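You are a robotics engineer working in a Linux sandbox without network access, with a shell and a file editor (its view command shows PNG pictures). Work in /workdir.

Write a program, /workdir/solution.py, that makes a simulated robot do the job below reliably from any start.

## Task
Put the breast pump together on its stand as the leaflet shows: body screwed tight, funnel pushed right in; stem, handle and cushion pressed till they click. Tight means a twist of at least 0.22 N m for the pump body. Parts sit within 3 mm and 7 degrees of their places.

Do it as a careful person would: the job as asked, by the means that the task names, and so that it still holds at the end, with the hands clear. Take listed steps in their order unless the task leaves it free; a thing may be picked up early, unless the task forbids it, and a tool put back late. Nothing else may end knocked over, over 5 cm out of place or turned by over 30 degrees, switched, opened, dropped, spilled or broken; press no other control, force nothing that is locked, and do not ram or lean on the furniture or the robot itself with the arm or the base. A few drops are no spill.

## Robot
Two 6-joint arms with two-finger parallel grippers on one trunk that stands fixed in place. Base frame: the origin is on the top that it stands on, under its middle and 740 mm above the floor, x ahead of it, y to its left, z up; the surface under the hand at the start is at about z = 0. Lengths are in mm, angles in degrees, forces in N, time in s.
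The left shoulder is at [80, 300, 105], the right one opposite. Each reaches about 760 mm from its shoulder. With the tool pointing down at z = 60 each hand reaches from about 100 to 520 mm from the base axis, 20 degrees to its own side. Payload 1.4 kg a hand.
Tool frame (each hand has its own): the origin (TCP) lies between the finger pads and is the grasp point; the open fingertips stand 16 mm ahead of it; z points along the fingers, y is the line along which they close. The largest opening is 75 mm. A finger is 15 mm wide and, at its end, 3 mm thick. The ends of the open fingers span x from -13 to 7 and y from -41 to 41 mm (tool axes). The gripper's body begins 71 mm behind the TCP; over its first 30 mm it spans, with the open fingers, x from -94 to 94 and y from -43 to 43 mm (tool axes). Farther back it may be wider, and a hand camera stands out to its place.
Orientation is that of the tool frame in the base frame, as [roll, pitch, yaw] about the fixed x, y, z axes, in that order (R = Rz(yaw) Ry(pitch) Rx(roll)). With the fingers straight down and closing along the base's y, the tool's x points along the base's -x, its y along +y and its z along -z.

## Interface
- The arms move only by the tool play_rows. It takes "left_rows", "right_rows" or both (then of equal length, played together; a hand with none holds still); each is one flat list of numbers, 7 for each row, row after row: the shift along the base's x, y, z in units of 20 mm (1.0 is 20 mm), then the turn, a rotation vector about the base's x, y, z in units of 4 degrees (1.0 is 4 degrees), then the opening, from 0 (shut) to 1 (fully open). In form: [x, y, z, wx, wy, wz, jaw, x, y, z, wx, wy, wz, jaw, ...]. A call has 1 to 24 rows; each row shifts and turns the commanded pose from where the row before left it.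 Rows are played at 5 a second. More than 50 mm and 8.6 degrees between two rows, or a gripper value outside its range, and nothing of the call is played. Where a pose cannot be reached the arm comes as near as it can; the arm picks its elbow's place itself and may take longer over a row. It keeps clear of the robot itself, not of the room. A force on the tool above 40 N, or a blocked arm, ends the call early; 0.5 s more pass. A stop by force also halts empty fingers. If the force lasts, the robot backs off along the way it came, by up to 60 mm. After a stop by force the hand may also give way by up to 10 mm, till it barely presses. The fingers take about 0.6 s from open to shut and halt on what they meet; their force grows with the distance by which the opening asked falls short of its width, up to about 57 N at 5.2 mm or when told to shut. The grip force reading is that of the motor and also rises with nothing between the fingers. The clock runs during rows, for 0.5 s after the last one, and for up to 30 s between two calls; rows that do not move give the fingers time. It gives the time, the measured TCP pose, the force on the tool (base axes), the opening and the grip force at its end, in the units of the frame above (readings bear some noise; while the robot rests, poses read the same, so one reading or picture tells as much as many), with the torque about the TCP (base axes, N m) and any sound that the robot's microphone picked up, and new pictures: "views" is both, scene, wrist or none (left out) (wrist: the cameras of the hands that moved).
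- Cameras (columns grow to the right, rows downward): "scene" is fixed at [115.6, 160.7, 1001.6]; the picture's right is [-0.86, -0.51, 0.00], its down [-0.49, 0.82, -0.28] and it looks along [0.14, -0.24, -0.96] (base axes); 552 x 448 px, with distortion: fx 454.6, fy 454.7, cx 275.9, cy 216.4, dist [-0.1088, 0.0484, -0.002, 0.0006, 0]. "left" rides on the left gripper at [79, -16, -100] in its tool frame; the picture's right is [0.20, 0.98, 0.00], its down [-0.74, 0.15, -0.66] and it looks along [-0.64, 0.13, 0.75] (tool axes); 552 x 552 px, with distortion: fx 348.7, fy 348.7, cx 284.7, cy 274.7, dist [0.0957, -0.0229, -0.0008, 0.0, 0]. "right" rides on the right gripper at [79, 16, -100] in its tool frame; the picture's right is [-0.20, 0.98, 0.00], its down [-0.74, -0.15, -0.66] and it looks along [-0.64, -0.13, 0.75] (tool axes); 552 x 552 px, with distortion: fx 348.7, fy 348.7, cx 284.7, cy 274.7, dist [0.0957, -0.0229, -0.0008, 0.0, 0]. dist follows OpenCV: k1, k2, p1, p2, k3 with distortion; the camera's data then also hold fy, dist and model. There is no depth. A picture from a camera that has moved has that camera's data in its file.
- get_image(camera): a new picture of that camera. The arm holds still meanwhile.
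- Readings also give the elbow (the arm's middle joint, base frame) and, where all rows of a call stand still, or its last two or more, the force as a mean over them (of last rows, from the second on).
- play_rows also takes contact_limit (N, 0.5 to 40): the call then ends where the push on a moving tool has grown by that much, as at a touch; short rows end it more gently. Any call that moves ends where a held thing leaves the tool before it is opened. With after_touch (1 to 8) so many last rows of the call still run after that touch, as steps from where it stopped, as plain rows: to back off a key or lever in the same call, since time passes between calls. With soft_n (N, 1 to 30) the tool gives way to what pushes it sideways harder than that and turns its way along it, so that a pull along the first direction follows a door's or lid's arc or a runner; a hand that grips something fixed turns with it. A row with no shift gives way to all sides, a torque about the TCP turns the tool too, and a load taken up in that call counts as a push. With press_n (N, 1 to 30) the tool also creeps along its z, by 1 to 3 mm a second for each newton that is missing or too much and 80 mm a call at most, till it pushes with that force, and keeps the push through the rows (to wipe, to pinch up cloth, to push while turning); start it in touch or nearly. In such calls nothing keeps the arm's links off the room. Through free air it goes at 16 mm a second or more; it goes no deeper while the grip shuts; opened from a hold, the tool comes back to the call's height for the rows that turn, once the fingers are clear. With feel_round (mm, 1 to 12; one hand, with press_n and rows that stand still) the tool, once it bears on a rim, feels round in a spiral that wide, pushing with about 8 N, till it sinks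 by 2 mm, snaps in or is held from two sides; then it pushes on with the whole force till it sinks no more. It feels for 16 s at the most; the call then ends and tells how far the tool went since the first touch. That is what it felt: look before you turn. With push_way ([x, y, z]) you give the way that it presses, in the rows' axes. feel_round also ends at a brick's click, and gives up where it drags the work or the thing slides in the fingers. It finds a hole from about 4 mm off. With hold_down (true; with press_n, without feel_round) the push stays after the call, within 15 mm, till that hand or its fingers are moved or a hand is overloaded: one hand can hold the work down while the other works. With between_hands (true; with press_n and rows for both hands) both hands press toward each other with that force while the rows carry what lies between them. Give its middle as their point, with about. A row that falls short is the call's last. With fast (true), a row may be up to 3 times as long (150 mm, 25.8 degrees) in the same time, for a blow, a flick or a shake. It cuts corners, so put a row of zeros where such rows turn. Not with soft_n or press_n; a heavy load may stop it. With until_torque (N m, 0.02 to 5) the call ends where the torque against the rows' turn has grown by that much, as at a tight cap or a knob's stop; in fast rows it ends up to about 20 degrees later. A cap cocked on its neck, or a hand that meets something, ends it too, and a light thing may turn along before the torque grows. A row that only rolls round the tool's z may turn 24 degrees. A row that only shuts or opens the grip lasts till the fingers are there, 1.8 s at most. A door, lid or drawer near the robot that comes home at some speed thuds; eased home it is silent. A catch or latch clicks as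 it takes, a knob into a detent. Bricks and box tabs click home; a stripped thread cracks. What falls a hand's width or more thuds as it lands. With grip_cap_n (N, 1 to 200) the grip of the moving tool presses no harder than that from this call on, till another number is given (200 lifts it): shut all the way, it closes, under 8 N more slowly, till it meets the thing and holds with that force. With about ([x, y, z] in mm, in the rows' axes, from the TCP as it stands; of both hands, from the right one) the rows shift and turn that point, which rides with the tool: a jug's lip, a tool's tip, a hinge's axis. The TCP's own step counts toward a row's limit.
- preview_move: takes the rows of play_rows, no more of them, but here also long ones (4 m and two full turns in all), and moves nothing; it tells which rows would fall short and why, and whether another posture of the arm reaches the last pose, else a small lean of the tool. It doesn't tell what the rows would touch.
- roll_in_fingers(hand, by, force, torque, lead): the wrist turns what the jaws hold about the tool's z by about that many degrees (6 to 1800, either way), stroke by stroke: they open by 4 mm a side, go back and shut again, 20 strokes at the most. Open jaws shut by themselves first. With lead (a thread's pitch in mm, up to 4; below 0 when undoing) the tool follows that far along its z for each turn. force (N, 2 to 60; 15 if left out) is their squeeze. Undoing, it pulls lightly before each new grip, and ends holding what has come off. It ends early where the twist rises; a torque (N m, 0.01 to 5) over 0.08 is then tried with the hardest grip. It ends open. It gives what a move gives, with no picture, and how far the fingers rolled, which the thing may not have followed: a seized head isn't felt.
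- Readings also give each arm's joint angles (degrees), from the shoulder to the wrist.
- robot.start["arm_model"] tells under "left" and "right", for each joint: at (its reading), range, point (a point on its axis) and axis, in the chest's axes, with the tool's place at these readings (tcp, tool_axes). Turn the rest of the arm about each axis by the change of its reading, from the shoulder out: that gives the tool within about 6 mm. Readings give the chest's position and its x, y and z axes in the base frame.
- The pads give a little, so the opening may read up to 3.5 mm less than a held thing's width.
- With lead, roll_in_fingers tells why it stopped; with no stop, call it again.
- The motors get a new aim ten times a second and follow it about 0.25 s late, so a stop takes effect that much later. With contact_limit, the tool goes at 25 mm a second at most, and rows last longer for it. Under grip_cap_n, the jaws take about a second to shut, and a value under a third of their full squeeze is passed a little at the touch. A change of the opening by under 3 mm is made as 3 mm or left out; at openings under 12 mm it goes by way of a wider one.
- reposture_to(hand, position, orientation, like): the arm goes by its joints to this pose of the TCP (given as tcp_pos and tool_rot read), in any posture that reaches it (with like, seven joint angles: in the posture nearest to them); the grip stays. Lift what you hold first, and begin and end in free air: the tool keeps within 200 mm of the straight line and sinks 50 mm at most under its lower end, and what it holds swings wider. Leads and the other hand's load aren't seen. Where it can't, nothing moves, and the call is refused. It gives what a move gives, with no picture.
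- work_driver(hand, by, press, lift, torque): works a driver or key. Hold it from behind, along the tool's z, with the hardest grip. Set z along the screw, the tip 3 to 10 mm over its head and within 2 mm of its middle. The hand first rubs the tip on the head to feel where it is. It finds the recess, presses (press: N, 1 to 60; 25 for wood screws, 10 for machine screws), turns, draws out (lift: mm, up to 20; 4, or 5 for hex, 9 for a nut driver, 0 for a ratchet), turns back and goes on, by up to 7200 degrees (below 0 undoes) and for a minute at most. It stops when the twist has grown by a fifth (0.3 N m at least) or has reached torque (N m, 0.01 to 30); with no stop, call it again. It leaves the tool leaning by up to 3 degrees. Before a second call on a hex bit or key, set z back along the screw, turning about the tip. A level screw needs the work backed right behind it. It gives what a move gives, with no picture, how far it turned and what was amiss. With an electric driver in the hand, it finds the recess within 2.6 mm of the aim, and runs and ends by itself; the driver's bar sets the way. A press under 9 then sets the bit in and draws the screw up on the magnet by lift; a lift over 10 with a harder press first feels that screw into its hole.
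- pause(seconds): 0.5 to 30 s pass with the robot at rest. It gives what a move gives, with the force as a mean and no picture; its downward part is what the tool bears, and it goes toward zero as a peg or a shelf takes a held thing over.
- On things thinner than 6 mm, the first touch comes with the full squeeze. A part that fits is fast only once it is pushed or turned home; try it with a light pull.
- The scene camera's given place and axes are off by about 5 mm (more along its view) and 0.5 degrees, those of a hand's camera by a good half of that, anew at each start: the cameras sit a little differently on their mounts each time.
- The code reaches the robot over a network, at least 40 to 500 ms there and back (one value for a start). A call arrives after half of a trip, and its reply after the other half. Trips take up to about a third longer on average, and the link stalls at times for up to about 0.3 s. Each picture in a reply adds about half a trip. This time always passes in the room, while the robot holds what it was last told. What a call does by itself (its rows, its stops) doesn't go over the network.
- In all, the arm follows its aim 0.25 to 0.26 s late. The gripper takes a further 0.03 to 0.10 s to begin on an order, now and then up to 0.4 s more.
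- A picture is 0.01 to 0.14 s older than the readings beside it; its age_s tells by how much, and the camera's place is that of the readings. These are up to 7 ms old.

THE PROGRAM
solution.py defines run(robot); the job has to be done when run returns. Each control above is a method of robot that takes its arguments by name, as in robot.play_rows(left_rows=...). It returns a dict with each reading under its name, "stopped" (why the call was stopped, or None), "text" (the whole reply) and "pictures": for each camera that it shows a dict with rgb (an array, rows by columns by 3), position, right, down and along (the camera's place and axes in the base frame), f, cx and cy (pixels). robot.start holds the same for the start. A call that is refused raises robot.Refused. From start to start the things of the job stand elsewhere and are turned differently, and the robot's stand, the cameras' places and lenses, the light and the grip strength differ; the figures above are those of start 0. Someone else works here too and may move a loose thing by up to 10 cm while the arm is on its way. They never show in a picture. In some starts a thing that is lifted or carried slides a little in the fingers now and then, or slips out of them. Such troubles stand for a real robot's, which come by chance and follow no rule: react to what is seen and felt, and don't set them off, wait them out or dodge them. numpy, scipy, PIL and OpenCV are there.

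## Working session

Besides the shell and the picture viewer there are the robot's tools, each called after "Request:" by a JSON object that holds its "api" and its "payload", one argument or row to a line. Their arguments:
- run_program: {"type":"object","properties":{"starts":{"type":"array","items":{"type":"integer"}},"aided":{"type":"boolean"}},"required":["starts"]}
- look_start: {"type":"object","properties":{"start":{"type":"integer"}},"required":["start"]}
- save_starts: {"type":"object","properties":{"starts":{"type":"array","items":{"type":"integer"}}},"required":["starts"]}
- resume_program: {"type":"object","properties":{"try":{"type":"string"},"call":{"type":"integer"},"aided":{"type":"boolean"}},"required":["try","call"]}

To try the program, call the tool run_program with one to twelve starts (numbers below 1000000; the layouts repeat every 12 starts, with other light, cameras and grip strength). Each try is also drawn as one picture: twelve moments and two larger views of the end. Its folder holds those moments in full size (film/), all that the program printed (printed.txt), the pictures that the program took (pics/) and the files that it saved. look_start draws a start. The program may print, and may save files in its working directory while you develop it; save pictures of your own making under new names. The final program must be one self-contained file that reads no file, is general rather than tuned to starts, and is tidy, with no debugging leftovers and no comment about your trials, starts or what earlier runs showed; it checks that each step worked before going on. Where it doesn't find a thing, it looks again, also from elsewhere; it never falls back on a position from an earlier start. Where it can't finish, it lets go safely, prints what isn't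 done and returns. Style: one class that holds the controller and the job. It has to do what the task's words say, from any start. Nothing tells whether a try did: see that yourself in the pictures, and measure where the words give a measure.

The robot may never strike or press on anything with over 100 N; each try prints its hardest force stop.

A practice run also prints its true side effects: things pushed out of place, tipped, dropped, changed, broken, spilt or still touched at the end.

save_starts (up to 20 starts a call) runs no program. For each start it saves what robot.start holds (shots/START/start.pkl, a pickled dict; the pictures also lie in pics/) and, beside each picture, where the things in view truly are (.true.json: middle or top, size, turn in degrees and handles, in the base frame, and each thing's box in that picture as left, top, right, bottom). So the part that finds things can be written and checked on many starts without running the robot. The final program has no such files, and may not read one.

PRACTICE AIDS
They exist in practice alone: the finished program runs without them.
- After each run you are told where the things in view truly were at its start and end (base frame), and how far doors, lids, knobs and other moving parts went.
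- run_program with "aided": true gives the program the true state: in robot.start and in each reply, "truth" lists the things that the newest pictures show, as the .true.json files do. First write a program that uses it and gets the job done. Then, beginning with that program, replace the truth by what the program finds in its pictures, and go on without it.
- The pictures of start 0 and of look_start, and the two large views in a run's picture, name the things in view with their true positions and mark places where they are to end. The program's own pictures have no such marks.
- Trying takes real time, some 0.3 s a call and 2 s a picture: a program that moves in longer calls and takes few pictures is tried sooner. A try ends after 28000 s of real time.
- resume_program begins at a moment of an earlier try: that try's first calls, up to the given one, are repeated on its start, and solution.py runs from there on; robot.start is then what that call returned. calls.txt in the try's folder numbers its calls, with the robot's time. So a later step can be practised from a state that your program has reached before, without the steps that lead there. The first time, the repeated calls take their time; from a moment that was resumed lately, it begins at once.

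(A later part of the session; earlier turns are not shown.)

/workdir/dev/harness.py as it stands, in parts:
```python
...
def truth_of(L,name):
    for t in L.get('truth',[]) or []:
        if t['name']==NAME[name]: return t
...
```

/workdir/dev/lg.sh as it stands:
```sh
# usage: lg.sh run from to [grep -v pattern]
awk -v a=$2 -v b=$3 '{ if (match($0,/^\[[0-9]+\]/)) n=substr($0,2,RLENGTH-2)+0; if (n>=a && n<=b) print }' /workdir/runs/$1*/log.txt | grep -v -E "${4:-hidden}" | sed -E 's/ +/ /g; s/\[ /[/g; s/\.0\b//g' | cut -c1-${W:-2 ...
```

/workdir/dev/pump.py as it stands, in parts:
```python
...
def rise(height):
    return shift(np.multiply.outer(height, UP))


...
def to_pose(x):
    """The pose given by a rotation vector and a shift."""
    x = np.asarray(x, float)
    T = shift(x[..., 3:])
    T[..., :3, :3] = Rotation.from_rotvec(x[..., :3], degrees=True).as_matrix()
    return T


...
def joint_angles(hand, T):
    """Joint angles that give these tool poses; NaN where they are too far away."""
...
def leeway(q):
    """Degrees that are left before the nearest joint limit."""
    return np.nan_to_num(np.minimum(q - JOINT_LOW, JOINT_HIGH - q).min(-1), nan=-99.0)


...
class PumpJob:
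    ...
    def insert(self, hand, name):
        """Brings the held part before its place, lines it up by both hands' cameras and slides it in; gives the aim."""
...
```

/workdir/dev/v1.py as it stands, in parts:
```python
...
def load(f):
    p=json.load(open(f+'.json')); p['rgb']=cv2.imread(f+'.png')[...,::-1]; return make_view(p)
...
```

```bash
cd /workdir; cat dev/harness.py; ls runs/045_start64 | head -30
```

```text
import sys, pickle, time, os, traceback
sys.path.insert(0,'/workdir/dev')
import pump
from pump import *
np.set_printoptions(precision=1,suppress=True,linewidth=200)
NAME={'stand':'pump stand','bottle':'milk collecting bottle','body':'pump body','valve':'duckbill valve','diaphragm':'pump diaphragm','stem':'pull stem','funnel':'pump funnel','cushion':'funnel cushion','handle':'pump handle','grey tray':'grey drying tray','blue tray':'blue drying tray','leaflet':'breast pump leaflet'}
MID={'stand':(0,0,12),'bottle':(0,0,48),'body':(-10.8,0,47),'valve':(0,0,18.5),'diaphragm':(0,0,15),'stem':(0,0,16.5),'funnel':(0,0,35),'cushion':(0,0,14.5),'handle':(22.5,0,-30),'grey tray':(0,0,15.5),'blue tray':(0,0,53),'leaflet':(0,0,132.5)}
def truth_of(L,name):
    for t in L.get('truth',[]) or []:
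        if t['name']==NAME[name]: return t
def truepose(t,name):
    c=np.array(t['centre'],float); c[2]=t['foot_top_z'][0]+t['size'][2]/2
    return shift(c)@rz(t['yaw'])@shift(-np.array(MID[name]))
def draw(view,items,size=300,pad=15):
    ls=[outline(view,s,C,cv,step=1.5) for s,C,cv in items]
    px=np.concatenate([l.pixels for l in ls])
    if not len(px): return np.zeros((50,50,3),np.uint8)
    lo=np.maximum(px.min(0)-pad,0).astype(int); hi=(px.max(0)+pad).astype(int)
    crop=view.rgb[lo[1]:hi[1],lo[0]:hi[0]]; z=size/max(crop.shape[:2])
    im=cv2.resize(crop,None,fx=z,fy=z,interpolation=cv2.INTER_CUBIC)
    for j,l in enumerate(ls):
        for p in ((l.pixels-lo+.5)*z-.5).round().astype(int):
            if 0<=p[1]<im.shape[0] and 0<=p[0]<im.shape[1]: im[p[1],p[0]]=[(255,0,0),(0,0,255),(0,200,0)][j%3]
    return np.ascontiguousarray(im[::-1,::-1]) if view.rgb.shape[0]==552 else im
def tile(ims,path,width=1500):
    rows=[[]]; w=0
    for im in ims:
        if w+im.shape[1]>width and rows[-1]: rows.append([]); w=0
        rows[-1].append(im); w+=im.shape[1]
    W=max(sum(i.shape[1] for i in r) for r in rows); out=np.zeros((sum(max(i.shape[0] for i in r) for r in rows),W,3),np.uint8); y=0
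    for r in rows:
        x=0
        for i in r: out[y:y+i.shape[0],x:x+i.shape[1]]=i; x+=i.shape[1]
        y+=max(i.shape[0] for i in r)
    cv2.imwrite(path,out[...,::-1])
_mv=pump.make_view
def make_view(p):
    v=_mv(p); v.rgb=np.asarray(p['rgb']); return v
pump.make_view=make_view
class Dev(PumpJob):
    verbose=False
    def __init__(s,robot,ck=None):
        s.n=0; s.last=robot.start; s.out=open('log.txt','w',buffering=1); s.calls=[('start',{},s.strip(robot.start))]; s.truth={}
        s.note(robot.start); os.makedirs('fits',exist_ok=True)
        if ck: s.__dict__.update(pickle.load(open(ck,'rb'))); s.robot=robot
        else: super().__init__(robot)
    def strip(s,L): return {k:({c:{a:b for a,b in p.items() if a!='rgb'} for c,p in v.items()} if k=='pictures' else v) for k,v in L.items()}
    def note(s,L):
        for n in NAME:
            t=truth_of(L,n)
            if t: s.truth[n]=t
    def say(s,*a): print(f'[{s.n}]',*a,file=s.out)
    def ck(s,tag=''):
        pickle.dump({k:v for k,v in s.__dict__.items() if k not in('robot','out','last','calls')},open(f'ck{s.n}.pkl','wb')); s.say('CHECKPOINT',tag,'cpu',round(time.process_time()))
    def dump(s): pickle.dump(s.calls,open('calls.pkl','wb'))
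    def call(s,control,**a):
        s.n+=1; L=s.last=super().call(control,**a); s.calls.append((control,a,s.strip(L))); s.note(L)
        extra=[l for l in L['text'].split('\n') if l.strip() and not l.startswith(('time','left_','right_','chest','left joints','right joints','stops so far'))] if control!='get_image' else []
        if extra or L['stopped']: s.say('  !',control,L['stopped'],extra)
        return L
    def tr(s,name):
        t=truth_of(s.last,name)
        if not t: return ''
        T=s.where(name); return f"true {t['centre']} z{t['foot_top_z']} t{t['tilt']} y{t['yaw']:.0f} err {apply(T,MID[name])-t['centre']} t{angle_between(T[:3,2],UP):.1f} y{heading(T[:3,0]):.0f}"
    def brief(s,name):
        t=truth_of(s.last,name)
        return f"e{apply(s.where(name),MID[name])-t['centre']} t{t['tilt']}" if t else ''
    def fit(s,view,name,*a,**k):
        C=s.relative(name,view.camera)[0]; f=super().fit(view,name,*a,**k)
        if f is None: s.say('   ',view.camera[:5],name,'hidden'); return f
        m=SKINS[name].mean(0); d0,d1=norm(apply(C,m)),norm(apply(f.pose,m))
        s.say('   ',view.camera[:5],name,f'q{f.quality:.2f} s{f.shown:.2f} sur{f.surprise:.0f}',to_vector(inv(C)@f.pose),f'd{d0:.0f} r{d1-d0:.1f}',s.brief(name))
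        im=draw(view,[(s.shape(name),f.pose,s.cover(view,name))]); cv2.putText(im,f'{s.n} {name[:5]} {f.quality:.2f}',(2,12),0,.45,(255,255,0)); cv2.imwrite(f'fits/{s.n:03d}_{name.replace(" ","")}.png',im[...,::-1])
        return f
    def take_in(s,view,name,fit):
        super().take_in(view,name,fit); t=s.tr(name)
        if t and s.verbose: s.say('        ',t)
    def seed(s):
        for n,t in s.truth.items():
            loose=(.15,.15,5 if n in('body','handle','grey tray','blue tray','leaflet') else .5,4,4,.5)
            s.put(n,None,truepose(t,n),scatter(loose))
calls.pkl
calls.txt
ck100.pkl
ck234.pkl
ck250.pkl
ck281.pkl
ck323.pkl
ck35.pkl
ck66.pkl
film
film.png
fits
log.txt
pics
printed.txt
solution.py
```

```bash
cd /workdir; cat > /tmp/a.py <<'E'
import sys,pickle
sys.path.insert(0,'/workdir/dev')
from pump import *
np.set_printoptions(precision=1,suppress=True,linewidth=200)
for run,ns in (('045_start64',[336,338,341,354,362,363,364,365]),('045_start67',[361,380,390,391,392,393,413,436,453,460,461,462])):
    C=pickle.load(open(f'/workdir/runs/{run}/calls.pkl','rb'))
    for n in ns:
        c,a,L=C[n]
        if c=='get_image': continue
        turned = Rotation.from_euler('xyz', L['right_tool_rot'], degrees=True).as_rotvec(degrees=True)
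        T=to_pose(np.r_[turned, L['right_tcp_pos']])
        print(run,n,joint_angles('right',T),leeway(joint_angles('right',T)).round(1),'up', [joint_angles('right',rise(h)@T) for h in (20,35)])
E
python3 /tmp/a.py; W=170 sh dev/lg.sh 045_start67 405 472 "hidden|\] F[0-9]"
```

```text
045_start64 336 [ 41.9  15.7  94.2  71.7 131.2  99.4] 16.3 up [array([ 41.9,  15.4,  90.1,  76.2, 131.2,  99.4]), array([ 41.9,  15.4,  86.7,  79.6, 131.2,  99.4])]
045_start64 362 [ 56.1  33.5  51.9  59.9  58.2 -38.1] 26.9 up [array([ 56.1,  36.4,  42.2,  66.7,  58.2, -38.1]), array([ 56.1,  40.4,  31.5,  73.5,  58.2, -38.1])]
045_start64 363 [ 56.3  34.3  48.3  61.4  58.8 -37.9] 23.3 up [array([ 56.3,  38.1,  36.9,  69. ,  58.8, -37.9]), array([ 56.3,  45.4,  19.3,  79.2,  58.8, -37.9])]
045_start64 364 [ 56.4  34.3  48.1  61.5  58.8 -38. ] 23.1 up [array([ 56.4,  38.2,  36.5,  69.2,  58.8, -38. ]), array([ 56.4,  46.3,  17.3,  80.3,  58.8, -38. ])]
045_start64 365 [ 54.7  35.9  37.4  71.2  58.1 -39.5] 12.4 up [array([ 54.7,   nan,   nan,   nan,  58.1, -39.5]), array([ 54.7,   nan,   nan,   nan,  58.1, -39.5])]
045_start67 361 [ 50.7   5.8 113.   65.9 145.8  90.7] 22.1 up [array([ 50.7,   4.9, 109.4,  70.5, 145.8,  90.7]), array([ 50.7,   4.4, 106.5,  73.9, 145.8,  90.7])]
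045_start67 390 [ 53.4  34.9  60.   53.4  38.7 -46.9] 34.6 up [array([ 53.4,  36.2,  53.3,  58.9,  38.7, -46.9]), array([ 53.4,  37.8,  47.1,  63.4,  38.7, -46.9])]
045_start67 391 [ 53.5  35.8  54.7  56.7  38.8 -47.5] 29.7 up [array([ 53.5,  37.8,  46.7,  62.8,  38.8, -47.5]), array([ 53.5,  40.3,  38.7,  68.3,  38.8, -47.5])]
045_start67 392 [ 53.7  35.7  54.8  56.9  39.3 -47.4] 29.8 up [array([ 53.7,  37.7,  46.7,  63. ,  39.3, -47.4]), array([ 53.7,  40.2,  38.8,  68.4,  39.3, -47.4])]
045_start67 393 [ 53.7  40.2  39.   68.3  39.2 -47.5] 14.0 up [array([ 53.7,  50.4,  14.6,  82.5,  39.2, -47.5]), array([ 53.7,   nan,   nan,   nan,  39.2, -47.5])]
045_start67 413 [64.9 29.1 59.1 52.6 86.  -4.5] 34.1 up [array([64.9, 31.2, 51.1, 58.5, 86. , -4.5]), array([64.9, 33.6, 43.5, 63.7, 86. , -4.5])]
045_start67 460 [ 62.8  39.5  42.4  64.8  77.5 -14. ] 17.4 up [array([ 62.8,  44.8,  27.7,  74. ,  77.5, -14. ]), array([ 62.8,   nan,   nan,   nan,  77.5, -14. ])]
045_start67 461 [ 62.9  41.4  37.3  67.   77.3 -13.8] 12.3 up [array([ 62.9,   nan,   nan,   nan,  77.3, -13.8]), array([ 62.9,   nan,   nan,   nan,  77.3, -13.8])]
045_start67 462 [ 62.8  41.3  37.6  67.2  77.3 -14. ] 12.6 up [array([ 62.8,   nan,   nan,   nan,  77.3, -14. ]), array([ 62.8,   nan,   nan,   nan,  77.3, -14. ])]
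[405] right handle q0.63 s0.64 sur4 [1. -0.4 -0. -0.7 -2.4 -0.4] d206 r-0.1 e[2.3 0.3 0. ] t0
[405] GRASP handle right cost 1.1 lean 42 
[407] right handle q0.65 s0.66 sur4 [1. -0.5 -0. -0.6 -0.5 0.9] d178 r-0.9 e[3.9 -0.3 -1.1] t0
[410] right handle q0.61 s0.52 sur2 [0.8 0. -0.1 0.2 -0.1 0.7] d161 r-0 e[3.9 -0.3 -1. ] t0
[413] gap 48.3
[415] right handle q0.61 s0.70 sur4 [0.3 1.1 0.2 -1.3 -0.1 1.7] d162 r-1.7 e[4.4 0.5 -2.7] t0
[417] right body q0.56 s0.63 sur2 [-0.1 -0.2 -0.7 0.7 0.3 -0.1] d166 r0.4 e[3.5 -0.1 -0.6] t0
[417] right handle q0.61 s0.62 sur1 [-0. 0.2 0. -0.9 -0. 0.5] d161 r-1 e[3. -0.5 -1.1] t1
[419] left body q0.45 s0.69 sur2 [0.4 0.8 0. -1. 0.8 -0.2] d227 r-0.3 e[3.3 0.2 -0.6] t0
[419] left body q0.44 s0.69 sur1 [0.8 0.5 0.7 -0.8 0.3 -0.9] d227 r0.9 e[3.3 0.2 -0.6] t0
[419] left body q0.48 s0.63 sur2 [0.7 0.2 -2.2 -3.7 -6.5 -2. ] d227 r8 e[3.3 0.2 -0.6] t0
[419] left handle q0.40 s0.89 sur2 [0.6 -0.2 -0.7 -1. 0. -0.1] d212 r0.4 e[3. -0.7 -1. ] t1
[419] left handle q0.58 s0.93 sur6 [-0.1 0.2 -7.4 -1.7 -1.6 0.2] d212 r4.1 e[3. -0.7 -1. ] t1
[425] right body q0.54 s0.69 sur7 [-0.2 -0.4 -0.2 1.4 -0.4 -1.6] d159 r1.7 e[3.4 0.1 -0.6] t0
[425] right stem q0.41 s0.34 sur0 [0.2 -0. 0. -0. -0.1 0.2] d140 r-0.1 e[4.5 -0.7 -0.9] t0
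[425] right stem q0.41 s0.34 sur0 [0.3 -0. 0. -0.1 -0.1 0.2] d140 r-0.2 e[4.5 -0.7 -0.9] t0
[425] right stem q0.48 s0.43 sur16 [-0.1 0.3 -0.2 1.6 -5. 7.9] d140 r-6.5 e[4.5 -0.7 -0.9] t0
[425] right handle q0.60 s0.60 sur7 [-0.5 -1.4 -0.1 -0.2 0.8 1.4] d160 r-0.6 e[5.3 -3.6 -3. ] t1
[426] left body q0.55 s0.69 sur2 [0. 0.7 -0. -0.6 0. 0.2] d228 r-0.1 e[3.5 -0.1 -0.6] t0
[426] left handle q0.42 s0.92 sur9 [1. -0.2 -1.5 -0.4 -0.3 1.3] d210 r0.7 e[5. -3.2 -3.3] t1
[426] left handle q0.57 s0.92 sur5 [0.4 -0.2 -7.1 -1.4 -0.9 1.6] d210 r3.1 e[5. -3.2 -3.3] t1
[435] right body q0.51 s0.57 sur16 [0. 3. 1. 5. -1.7 -1.2] d144 r6.8 e[-0.4 -7.1 -2.7] t4
[435] right handle q0.61 s0.57 sur5 [-0.4 -1.4 0.1 0.4 0.8 -0.6] d158 r0.5 e[9.1 -5.2 -1.8] t5
[436] left body q0.53 s0.69 sur4 [0.4 1.1 0.3 0.5 -0.5 -0. ] d227 r0.4 e[3.3 -2.4 -2.4] t4
[436] left handle q0.50 s0.92 sur5 [-0. 0.5 -1.9 -1. -0.5 0.1] d210 r1.3 e[8.8 -4.9 -1.6] t5
[436] in handle 1.5 [2.5 15.6 7. ] F [-0.2 1.2 10.8] gap 48.3
[442] right body q0.53 s0.68 sur1 [-0. 0.5 0.4 1.4 0. 0. ] d157 r1.5 e[3.1 -1.3 -2.4] t4
[442] right handle q0.55 s0.57 sur3 [-0.3 -0.9 0.1 0.4 0.2 -0.2] d157 r0.5 e[6.8 -4.6 0.2] t2
[443] left body q0.54 s0.67 sur4 [0.7 0.1 0.3 -1. -0.7 0.3] d227 r1.4 e[3.7 0.1 -2.4] t4
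[443] left handle q0.47 s0.93 sur5 [-0.9 0.6 -0.9 -0.2 -0.4 -0.7] d212 r0.8 e[6.9 -4.7 0. ] t2
[443] left handle q0.51 s0.94 sur4 [0.4 0.7 -6. -0.9 -0.6 -1.3] d212 r2.6 e[6.9 -4.7 0. ] t2
[452] right body q0.53 s0.65 sur2 [-0.2 0.1 0.2 1.3 0.4 -0.9] d153 r1.7 e[3.9 -1.5 -1.3] t4
[452] right stem q0.52 s0.65 sur1 [0.4 -0.3 -0. -0.3 -0.4 0. ] d139 r-0.3 e[4.8 -1.4 -1.3] t4
[452] right handle q0.54 s0.53 sur2 [-0.5 -0.1 0.1 0.5 0. -0.4] d157 r0.6 e[7.2 -4.7 -0.3] t4
[453] left body q0.59 s0.62 sur2 [0.5 0.3 0.1 -0.2 -0.6 -0.5] d227 r1.1 e[3.4 -1.1 -1.3] t4
[453] left stem q0.46 s0.61 sur2 [-0.4 -0.1 0. -0.4 0.8 0.4] d216 r-0.3 e[4.6 -0.8 -1.3] t4
[453] left stem q0.49 s0.61 sur1 [-0.5 -0.2 0.1 -0.3 0.8 0.4] d216 r-0.3 e[4.6 -0.8 -1.3] t4
[453] left stem q0.53 s0.61 sur0 [-0.2 -0.1 0.2 -7.5 -0.1 0.5] d216 r-7.4 e[4.6 -0.8 -1.3] t4
[453] left handle q0.48 s0.73 sur9 [-0.3 1.1 -1.7 -0.8 -0. -0.8] d215 r0.8 e[7.3 -4.7 -0.2] t4
[453] in handle 1.5 [3.9 1.9 0.7] F [0.7 1.5 7.2] gap 48.3
[460] ! play_rows None ['heard: snap']
[462] TROUBLE the right arm cannot reach that far [('mount', 1834), ('put_in', 1805), ('let_go', 1461), ('move', 917), ('follow', 913)]
[467] scene stand q0.71 s0.67 sur0 [0. -0. 0. 0.6 -0.1 0.4] d1458 r-0.2 e[1.1 0.3 -0. ] t0
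[467] scene grey tray q0.71 s0.76 sur0 [0.1 0.1 0.1 -0.5 -0.7 1.7] d1452 r-1.8 e[1. -0.8 -0.4] t0
[467] scene blue tray q0.61 s1.00 sur1 [0.6 0. 0.3 -0.3 -0.2 1.2] d1536 r-1.2 e[2.3 -0.9 -0.6] t0
[468] PLACE handle [None] [3. 1.8 0.8] true [264, 204, 145] z[93, 197] t0 y80 err [11.2 5.1 -0.8] t5 y68
[470] left body q0.46 s0.64 sur15 [-0.8 -4. 0.4 -5.8 -0.1 -0.6] d227 r0.7 e[8.5 7.3 -0.4] t0
[470] left body q0.46 s0.62 sur11 [-0.8 -4. 0.5 -5.7 -0.1 -0.6] d227 r0.8 e[8.5 7.3 -0.4] t0
[470] left body q0.47 s0.61 sur2 [-0.9 -3.8 0.1 -6. -0.8 -1.2] d227 r1.5 e[8.5 7.3 -0.4] t0
[470] left handle q0.34 s0.91 sur8 [-0.2 -2.7 1.1 -8.5 2.6 -1.4] d204 r-2.6 e[11.2 5. -0.4] t0
[470] left handle q0.34 s0.91 sur4 [-0.2 -2.7 1.1 -8.5 2.7 -1.4] d204 r-2.7 e[11.2 5. -0.4] t0
[470] left handle q0.34 s0.91 sur0 [-0.1 -2.7 1.1 -8.5 2.7 -1.4] d204 r-2.7 e[11.2 5. -0.4] t0
[470] PLACE handle [None, False] [8.1 2. 4.4] true [264, 204, 145] z[93, 197] t0 y80 err [11.2 5. -0.4] t5 y68
[472] right body q0.61 s0.78 sur3 [-0.1 -0.8 -0.1 0.5 -0.3 1.1] d180 r-0.4 e[4.2 -0.2 -0.7] t0
[472] PLACE handle [None, False, None] [8.3 2. 4.6] true [264, 204, 145] z[93, 197] t0 y80 err [11.2 5. -0.3] t5 y68
[472] TROUBLE the handle has got away [('mount', 1831), ('is_home', 1822), ('lose', 900)]
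```

```bash
cd /workdir; cat dev/fits.py dev/mp.py; python3 dev/fits.py 045_start67 366 470 handle; for d in runs/04[3-5]_*; do grep "TRUE" $d/log.txt | tail -1 | sed -E 's/.*body \[[^]]*\] t[0-9]+ y(-?[0-9]+).*handle \[[^]]*\] t[0-9]+ y(-?[0-9]+).*/\1 \2/' | cut -c1-20 | tr '\n' ';'; done
```

```text
import sys,glob,cv2; sys.path.insert(0,'/workdir/dev')
from harness import tile
run=glob.glob(f'/workdir/runs/{sys.argv[1]}*')[0]; lo,hi=int(sys.argv[2]),int(sys.argv[3]); names=sys.argv[4:]
fs=[f for f in sorted(glob.glob(run+'/fits/*.png')) if lo<=int(f.split('/')[-1].split('_')[0])<=hi and (not names or any(n in f.split('/')[-1] for n in names))]
tile([cv2.imread(f)[...,::-1] for f in fs[:24]],'/workdir/pics/m.png',1500); print(len(fs))
import sys,glob,cv2,numpy as np
# mp.py RUN n1 n2 ...  (numbers of the pics files); wrist pictures are shown upright
run=glob.glob(f'/workdir/runs/{sys.argv[1]}*')[0]; ims=[]
for n in sys.argv[2:]:
    f=glob.glob(f'{run}/pics/{int(n):03d}_*.png')[0]; im=cv2.imread(f)
    if 'scene' not in f: im=im[::-1,::-1]
    im=cv2.copyMakeBorder(np.ascontiguousarray(im),0,552-im.shape[0],0,0,0); cv2.putText(im,f.split('/')[-1],(5,15),0,.5,(0,255,255)); ims.append(im)
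while len(ims)%3 and len(ims)>3: ims.append(ims[0]*0)
cv2.imwrite('/workdir/pics/m.png',np.vstack([np.hstack(ims[k:k+3]) for k in range(0,len(ims),3)]))
23
70 71;69 70;57 59;54 54;74 73;68 70;60 56;[29]    TRUE stand [;49 50;78 76;[323]    TRUE stand ;56 55;-62 -61;[351]    TRUE stand ;
```

View /workdir/pics/m.png

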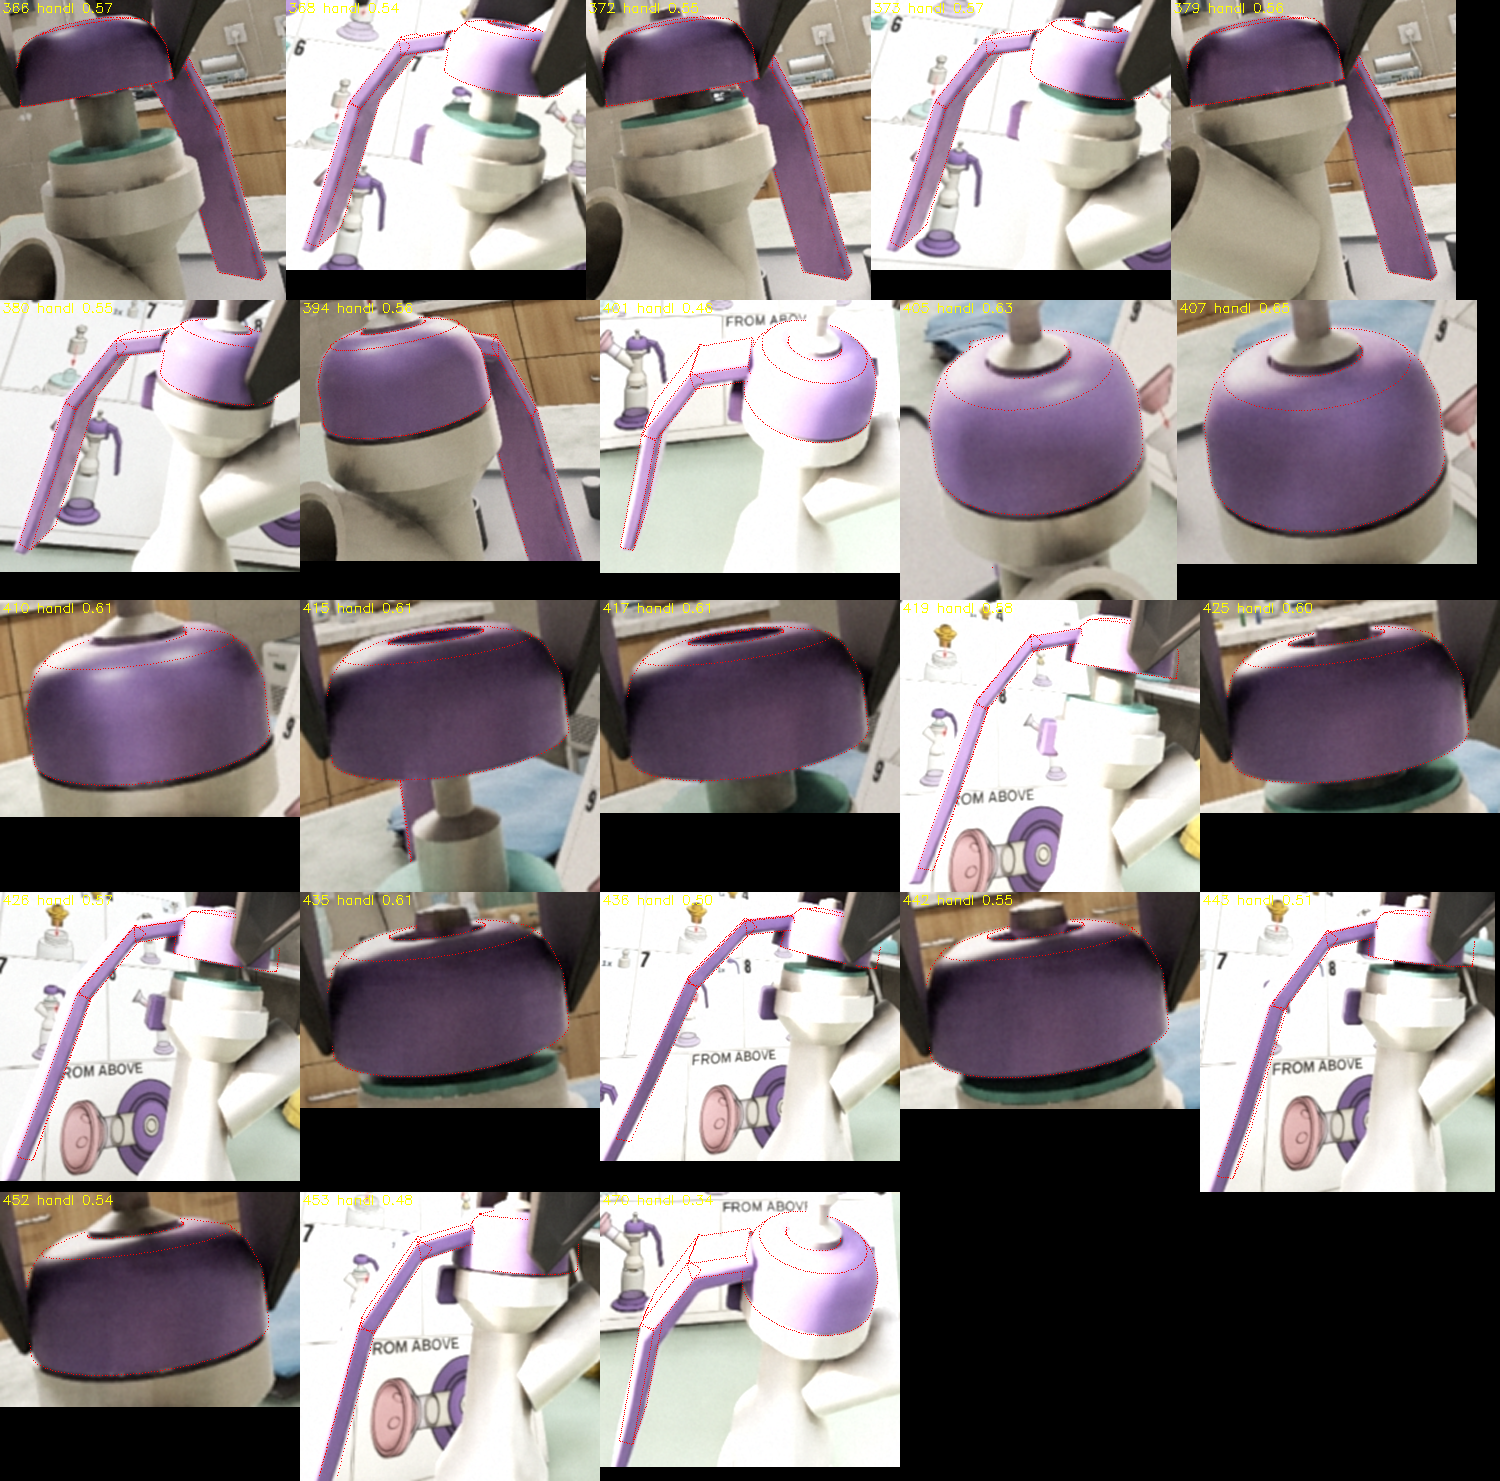

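```bash
cd /workdir; W=190 sh dev/lg.sh 045_start61 1 110 "hidden|(stand|tray|bottle) q0" | head -70; ls runs/045_start61/pics | head -30 | tr '\n' ' '
```

```text
[1] find scene leaflet 0.89/0.70
[1] FOUND leaflet scene 0.89 [615. -54.5 -0. ] true [616, -56, 133] z[0, 265] t0 y-93 err [-2.5 1.7 -0.5] t0.7 y-94
[1] find scene blue tray 0.48/0.25
[1] FOUND blue tray scene 0.53 [349.1 -337.5 0. ] true [350, -341, 53] z[0, 106] t0 y-91 err [-0.9 3.6 0. ] t0.1 y-91
[1] find scene grey tray 0.55/0.37
[1] FOUND grey tray scene 0.55 [349.1 240.2 -0. ] true [351, 238, 16] z[0, 31] t0 y-92 err [-1.9 2.3 -0.5] t0 y-92
[1] find scene stand 0.67/0.00
[1] FOUND stand scene 0.67 [340.3 -36.7 -0. ] true [341, -38, 12] z[0, 24] t0 y69 err [-0.7 1.3 -0. ] t0 y0
[1] find scene valve 0.65/0.00
[1] FOUND valve scene 0.65 [345.7 234.6 4. ] true [335, 228, 23] z[4, 41] t0 y166 err [2.7 1.9 -3. ] t29.9 y-150
[1] find scene diaphragm 0.73/0.00
[1] FOUND diaphragm scene 0.73 [244. -183.8 -0. ] true [244, -186, 15] z[0, 30] t0 y170 err [0. 2.2 -0. ] t0 y-0
[4] GRASP bottle left cost 0.6 lean 28 
[10] gap 47
[24] in bottle 11 [0.3 11.1 0.2] F [0. -0.1 2.3] gap 47
[25] in bottle 0 [0.3 0.2 0.1] F [0.7 -0.7 1.4] gap 47
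[28] PLACE bottle [True] [0.4 -0.1 0. ] true [340, -38, 53] z[5, 101] t0 y-140 err [1.4 0.7 0.5] t0.3 y-140
[29] TRUE stand [341, -38, 12] t0 y69 | bottle [340, -38, 53] t0 y-140 |
[29] CHECKPOINT mount bottle cpu 10
[33] find left valve 0.33/0.00
[33] left valve q0.05 s0.93 sur0 [0.8 -0.3 0. 0.6 0.4 -0. ] d207 r0 e[57.5 -69.2 -1. ] t132
[33] left valve q0.20 s0.58 sur13 [-5.7 8.4 0.7 25.1 -21.8 6.9] d207 r-13.9 e[57.5 -69.2 -1. ] t132
[33] left valve q0.19 s0.61 sur9 [-5.5 8.2 2.2 25.6 -22.2 7.3] d207 r-14.3 e[57.5 -69.2 -1. ] t132
[33] TROUBLE the valve is not where it was [('mount', 1834), ('put_in', 1800), ('pick', 1421), ('examine', 1250), ('miss', 1289)]
[36] find scene grey tray 0.56/0.32
[36] FOUND grey tray scene 0.56 [350.1 237. -0. ] true [351, 238, 16] z[0, 31] t0 y-92 err [-0.9 -1. -0.5] t0 y-92
[36] find scene valve 0.50/0.21
[38] find left valve 0.40/0.00
[39] find scene valve 0.00/0.23
[43] find right valve 0.28/0.43
[44] find scene valve 0.47/0.23
[50] find left valve 0.00/0.25
[51] find scene valve 0.51/0.22
[54] find left valve 0.00/0.35
[55] find scene valve 0.51/0.22
[57] find left valve 0.00/0.14
[58] find scene valve 0.50/0.22
[61] find right valve 0.00/0.24
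[62] find scene valve 0.51/0.23
[67] find right valve 0.27/0.20
[68] find scene valve 0.51/0.22
[74] find left valve 0.00/0.15
[75] find scene valve 0.52/0.18
[78] find left valve 0.00/0.46
[79] find scene valve 0.52/0.18
[81] find left valve 0.00/0.14
[82] find scene valve 0.51/0.15
[86] find left valve 0.00/0.00
[87] find scene valve 0.51/0.17
[90] find left valve 0.03/0.14
[91] find scene valve 0.53/0.23
[94] find right valve 0.00/0.39
[95] find scene valve 0.52/0.18
[98] find left valve 0.00/0.40
[99] find scene valve 0.00/0.23
[101] find left valve 0.00/0.11
[102] find scene valve 0.54/0.24
[102] FOUND valve scene 0.54 [281.4 283.6 4. ] true [281, 298, 21] z[-8, 51] t132 y-152 err [0.1 -5.6 -0.8] t28.7 y90
[104] find left valve 0.40/0.08
[104] left valve q0.32 s1.00 sur1 [-5.5 -0.8 -0.1 1.8 -2.7 -1.5] d207 r2 e[0.1 -5.6 -0.8] t132
[104] left valve q0.32 s1.00 sur0 [-0.1 1.7 0.1 -0.2 3.1 0.3] d207 r-2.1 e[0.1 -5.6 -0.8] t132
[104] left valve q0.32 s1.00 sur0 [-0.3 1.7 0.6 -0.2 3. 0.2] d207 r-1.9 e[0.1 -5.6 -0.8] t132
[104] TROUBLE the valve is not where it was [('mount', 1834), ('put_in', 1800), ('pick', 1421), ('examine', 1250), ('miss', 1289)]
[107] find scene grey tray 0.56/0.34
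[107] FOUND grey tray scene 0.56 [348.3 238.4 -0. ] true [351, 238, 16] z[0, 31] t0 y-92 err [-2.7 0.4 -0.5] t0.1 y-92
[107] find scene valve 0.53/0.22
000_left.json 000_left.png 000_right.json 000_right.png 000_scene.json 000_scene.png 001_scene.json 001_scene.png 005_left.json 005_left.png 007_left.json 007_left.png 010_left.json 010_left.png 015_left.json 015_left.png 017_left.json 017_left.png 020_right.json 020_right.png 023_left.json 023_left.png 024_right.json 024_right.png 028_left.json 028_left.png 029_right.json 029_right.png 034_left.json 034_left.png 
```

```bash
cd /workdir; cat > /tmp/a.py <<'E'
import sys,pickle
sys.path.insert(0,'/workdir/dev')
from harness import *
C=pickle.load(open('/workdir/runs/045_start61/calls.pkl','rb'))
last=None
for n,(c,a,L) in enumerate(C[:110]):
    t=truth_of(L,'valve')
    if t and (t['centre'],t['tilt'])!=last: print(n,c,t); last=(t['centre'],t['tilt'])
E
python3 /tmp/a.py;  python3 dev/mp.py 045_start61 1 34 39 5 105 37
```

```text
0 start {'name': 'duckbill valve', 'centre': [335.0, 228.0, 23.0], 'size': [33.0, 33.0, 37.0], 'yaw': 166.0, 'tilt': 0, 'foot_top_z': [4.0, 41.0]}
32 play_rows {'name': 'duckbill valve', 'centre': [281.0, 298.0, 21.0], 'size': [33.0, 33.0, 37.0], 'yaw': -152.0, 'tilt': 133, 'foot_top_z': [-8.0, 51.0]}
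33 get_image {'name': 'duckbill valve', 'centre': [281.0, 298.0, 21.0], 'size': [33.0, 33.0, 37.0], 'yaw': -152.0, 'tilt': 132, 'foot_top_z': [-8.0, 51.0]}Traceback (most recent call last):
  File "/workdir/dev/mp.py", line 5, in <module>
    f=glob.glob(f'{run}/pics/{int(n):03d}_*.png')[0]; im=cv2.imread(f)
      ~~~~~~~~~~~~~~~~~~~~~~~~~~~~~~~~~~~~~~~~~~~^^^
IndexError: list index out of range
```

View /workdir/pics/m.png

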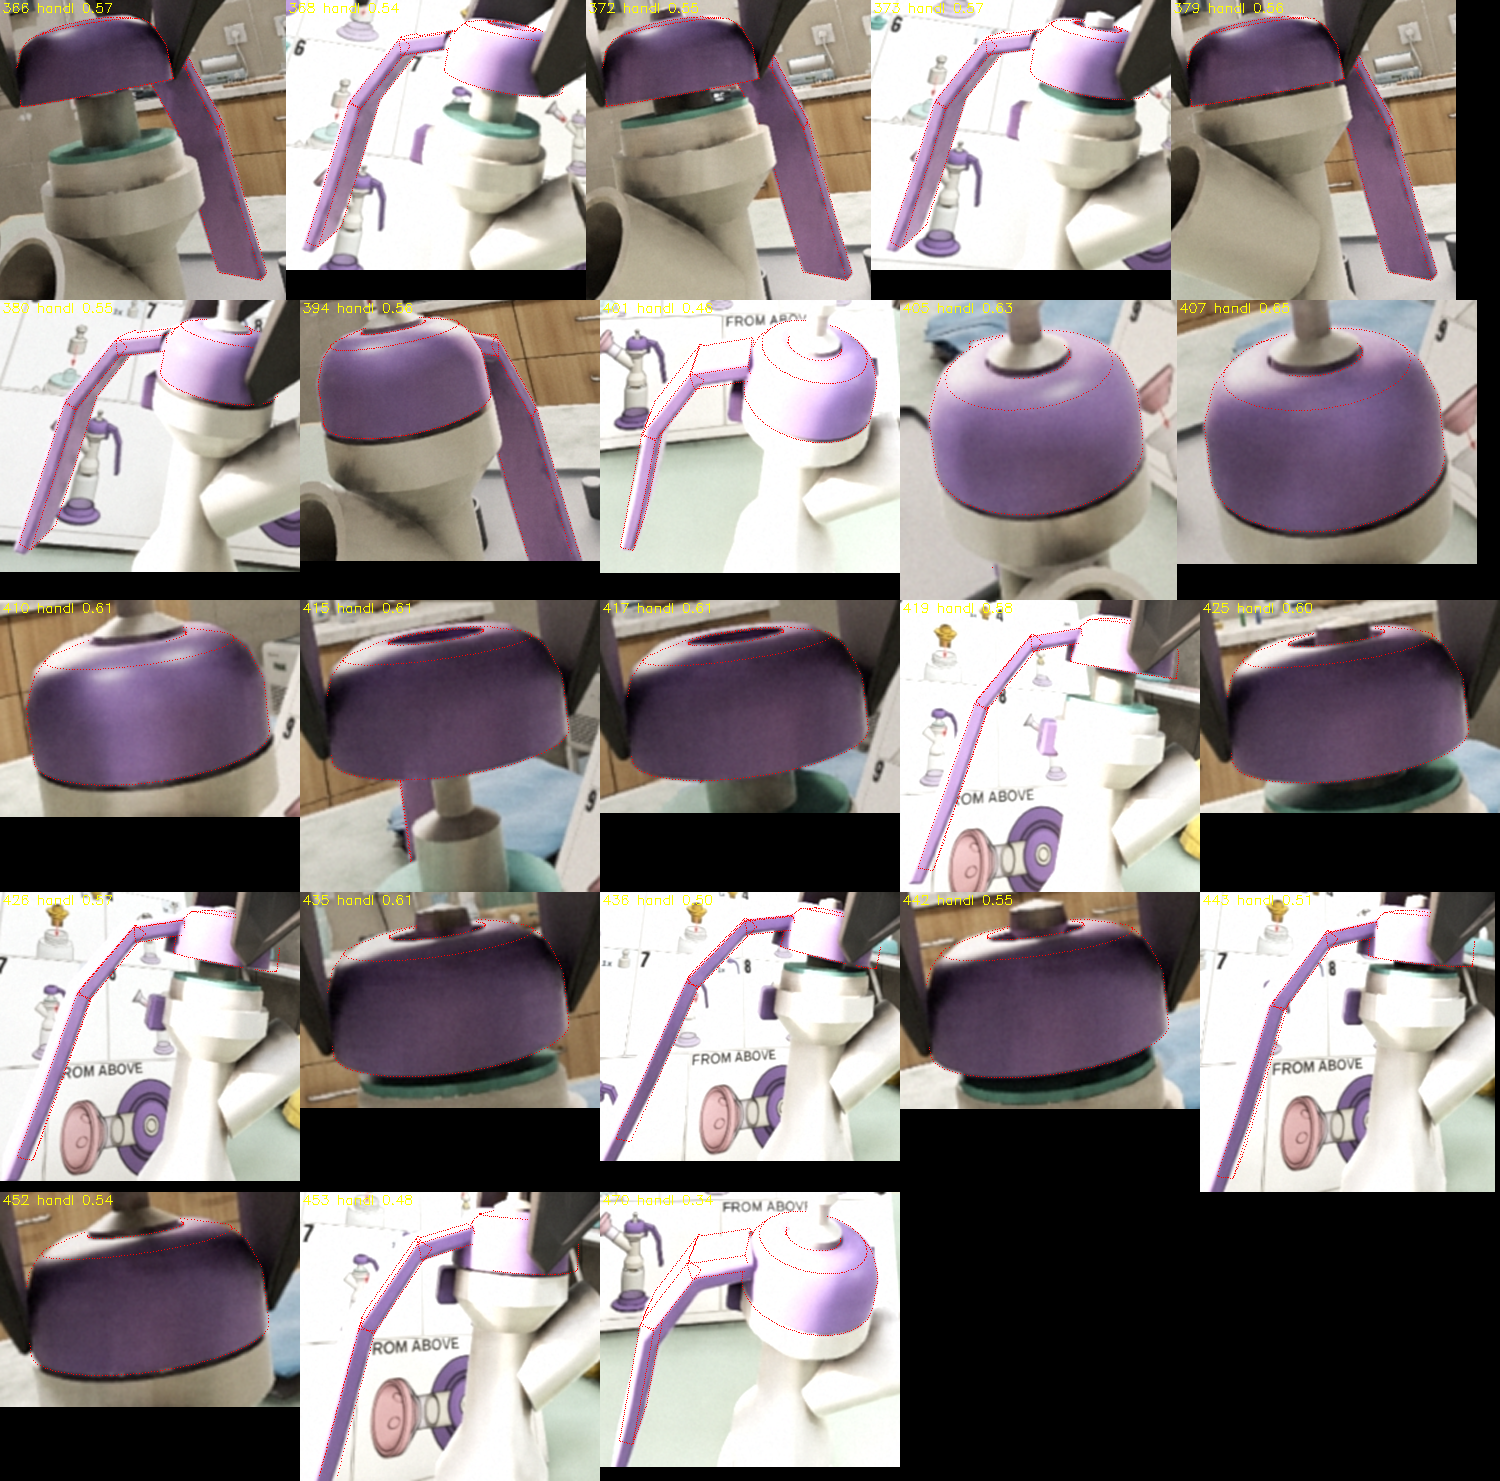

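```bash
cd /workdir; ls runs/045_start61/pics | grep png | tr '\n' ' '
```

```text
000_left.png 000_right.png 000_scene.png 001_scene.png 005_left.png 007_left.png 010_left.png 015_left.png 017_left.png 020_right.png 023_left.png 024_right.png 028_left.png 029_right.png 034_left.png 035_scene.png 036_scene.png 040_left.png 044_scene.png 047_left.png 048_scene.png 054_right.png 055_scene.png 065_left.png 066_scene.png 070_left.png 071_scene.png 073_left.png 074_scene.png 077_right.png 078_scene.png 084_right.png 085_scene.png 093_left.png 094_scene.png 097_left.png 098_scene.png 100_left.png 101_scene.png 106_left.png 107_scene.png 110_left.png 111_scene.png 114_right.png 115_scene.png 118_left.png 119_scene.png 121_left.png 122_scene.png 124_left.png 127_scene.png 131_right.png 132_scene.png 138_right.png 139_scene.png 146_left.png 147_scene.png 150_left.png 151_scene.png 153_left.png 154_scene.png 157_right.png 158_scene.png 163_right.png 164_scene.png 171_left.png 172_scene.png 175_left.png 176_scene.png 178_left.png 179_scene.png 183_left.png 184_scene.png 187_left.png 188_scene.png 191_right.png 192_scene.png 195_left.png 196_scene.png 198_left.png 199_scene.png 202_right.png 203_scene.png 205_scene.png 209_right.png 210_scene.png 215_right.png 216_scene.png 222_left.png 223_scene.png 226_left.png 227_scene.png 229_left.png 230_scene.png 233_right.png 234_scene.png 239_right.png 240_scene.png 246_left.png 247_scene.png 250_left.png 251_scene.png 253_left.png 254_scene.png 258_left.png 259_scene.png 262_left.png 263_scene.png 266_right.png 267_scene.png 270_left.png 271_scene.png 273_left.png 274_scene.png 277_right.png 278_scene.png 280_scene.png 284_right.png 285_scene.png 290_right.png 291_scene.png 297_left.png 298_scene.png 301_left.png 302_scene.png 304_left.png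 305_scene.png 308_right.png 309_scene.png 314_right.png 315_scene.png 321_left.png 322_scene.png 326_left.png 327_scene.png 329_left.png 330_scene.png 334_left.png 335_scene.png 338_left.png 339_scene.png 342_right.png 343_scene.png 346_left.png 347_scene.png 349_left.png 350_scene.png 353_right.png 354_scene.png 
```

```bash
cd /workdir; python3 dev/mp.py 045_start61 1 5 40 47 124 44
```

```text
(no output)
```

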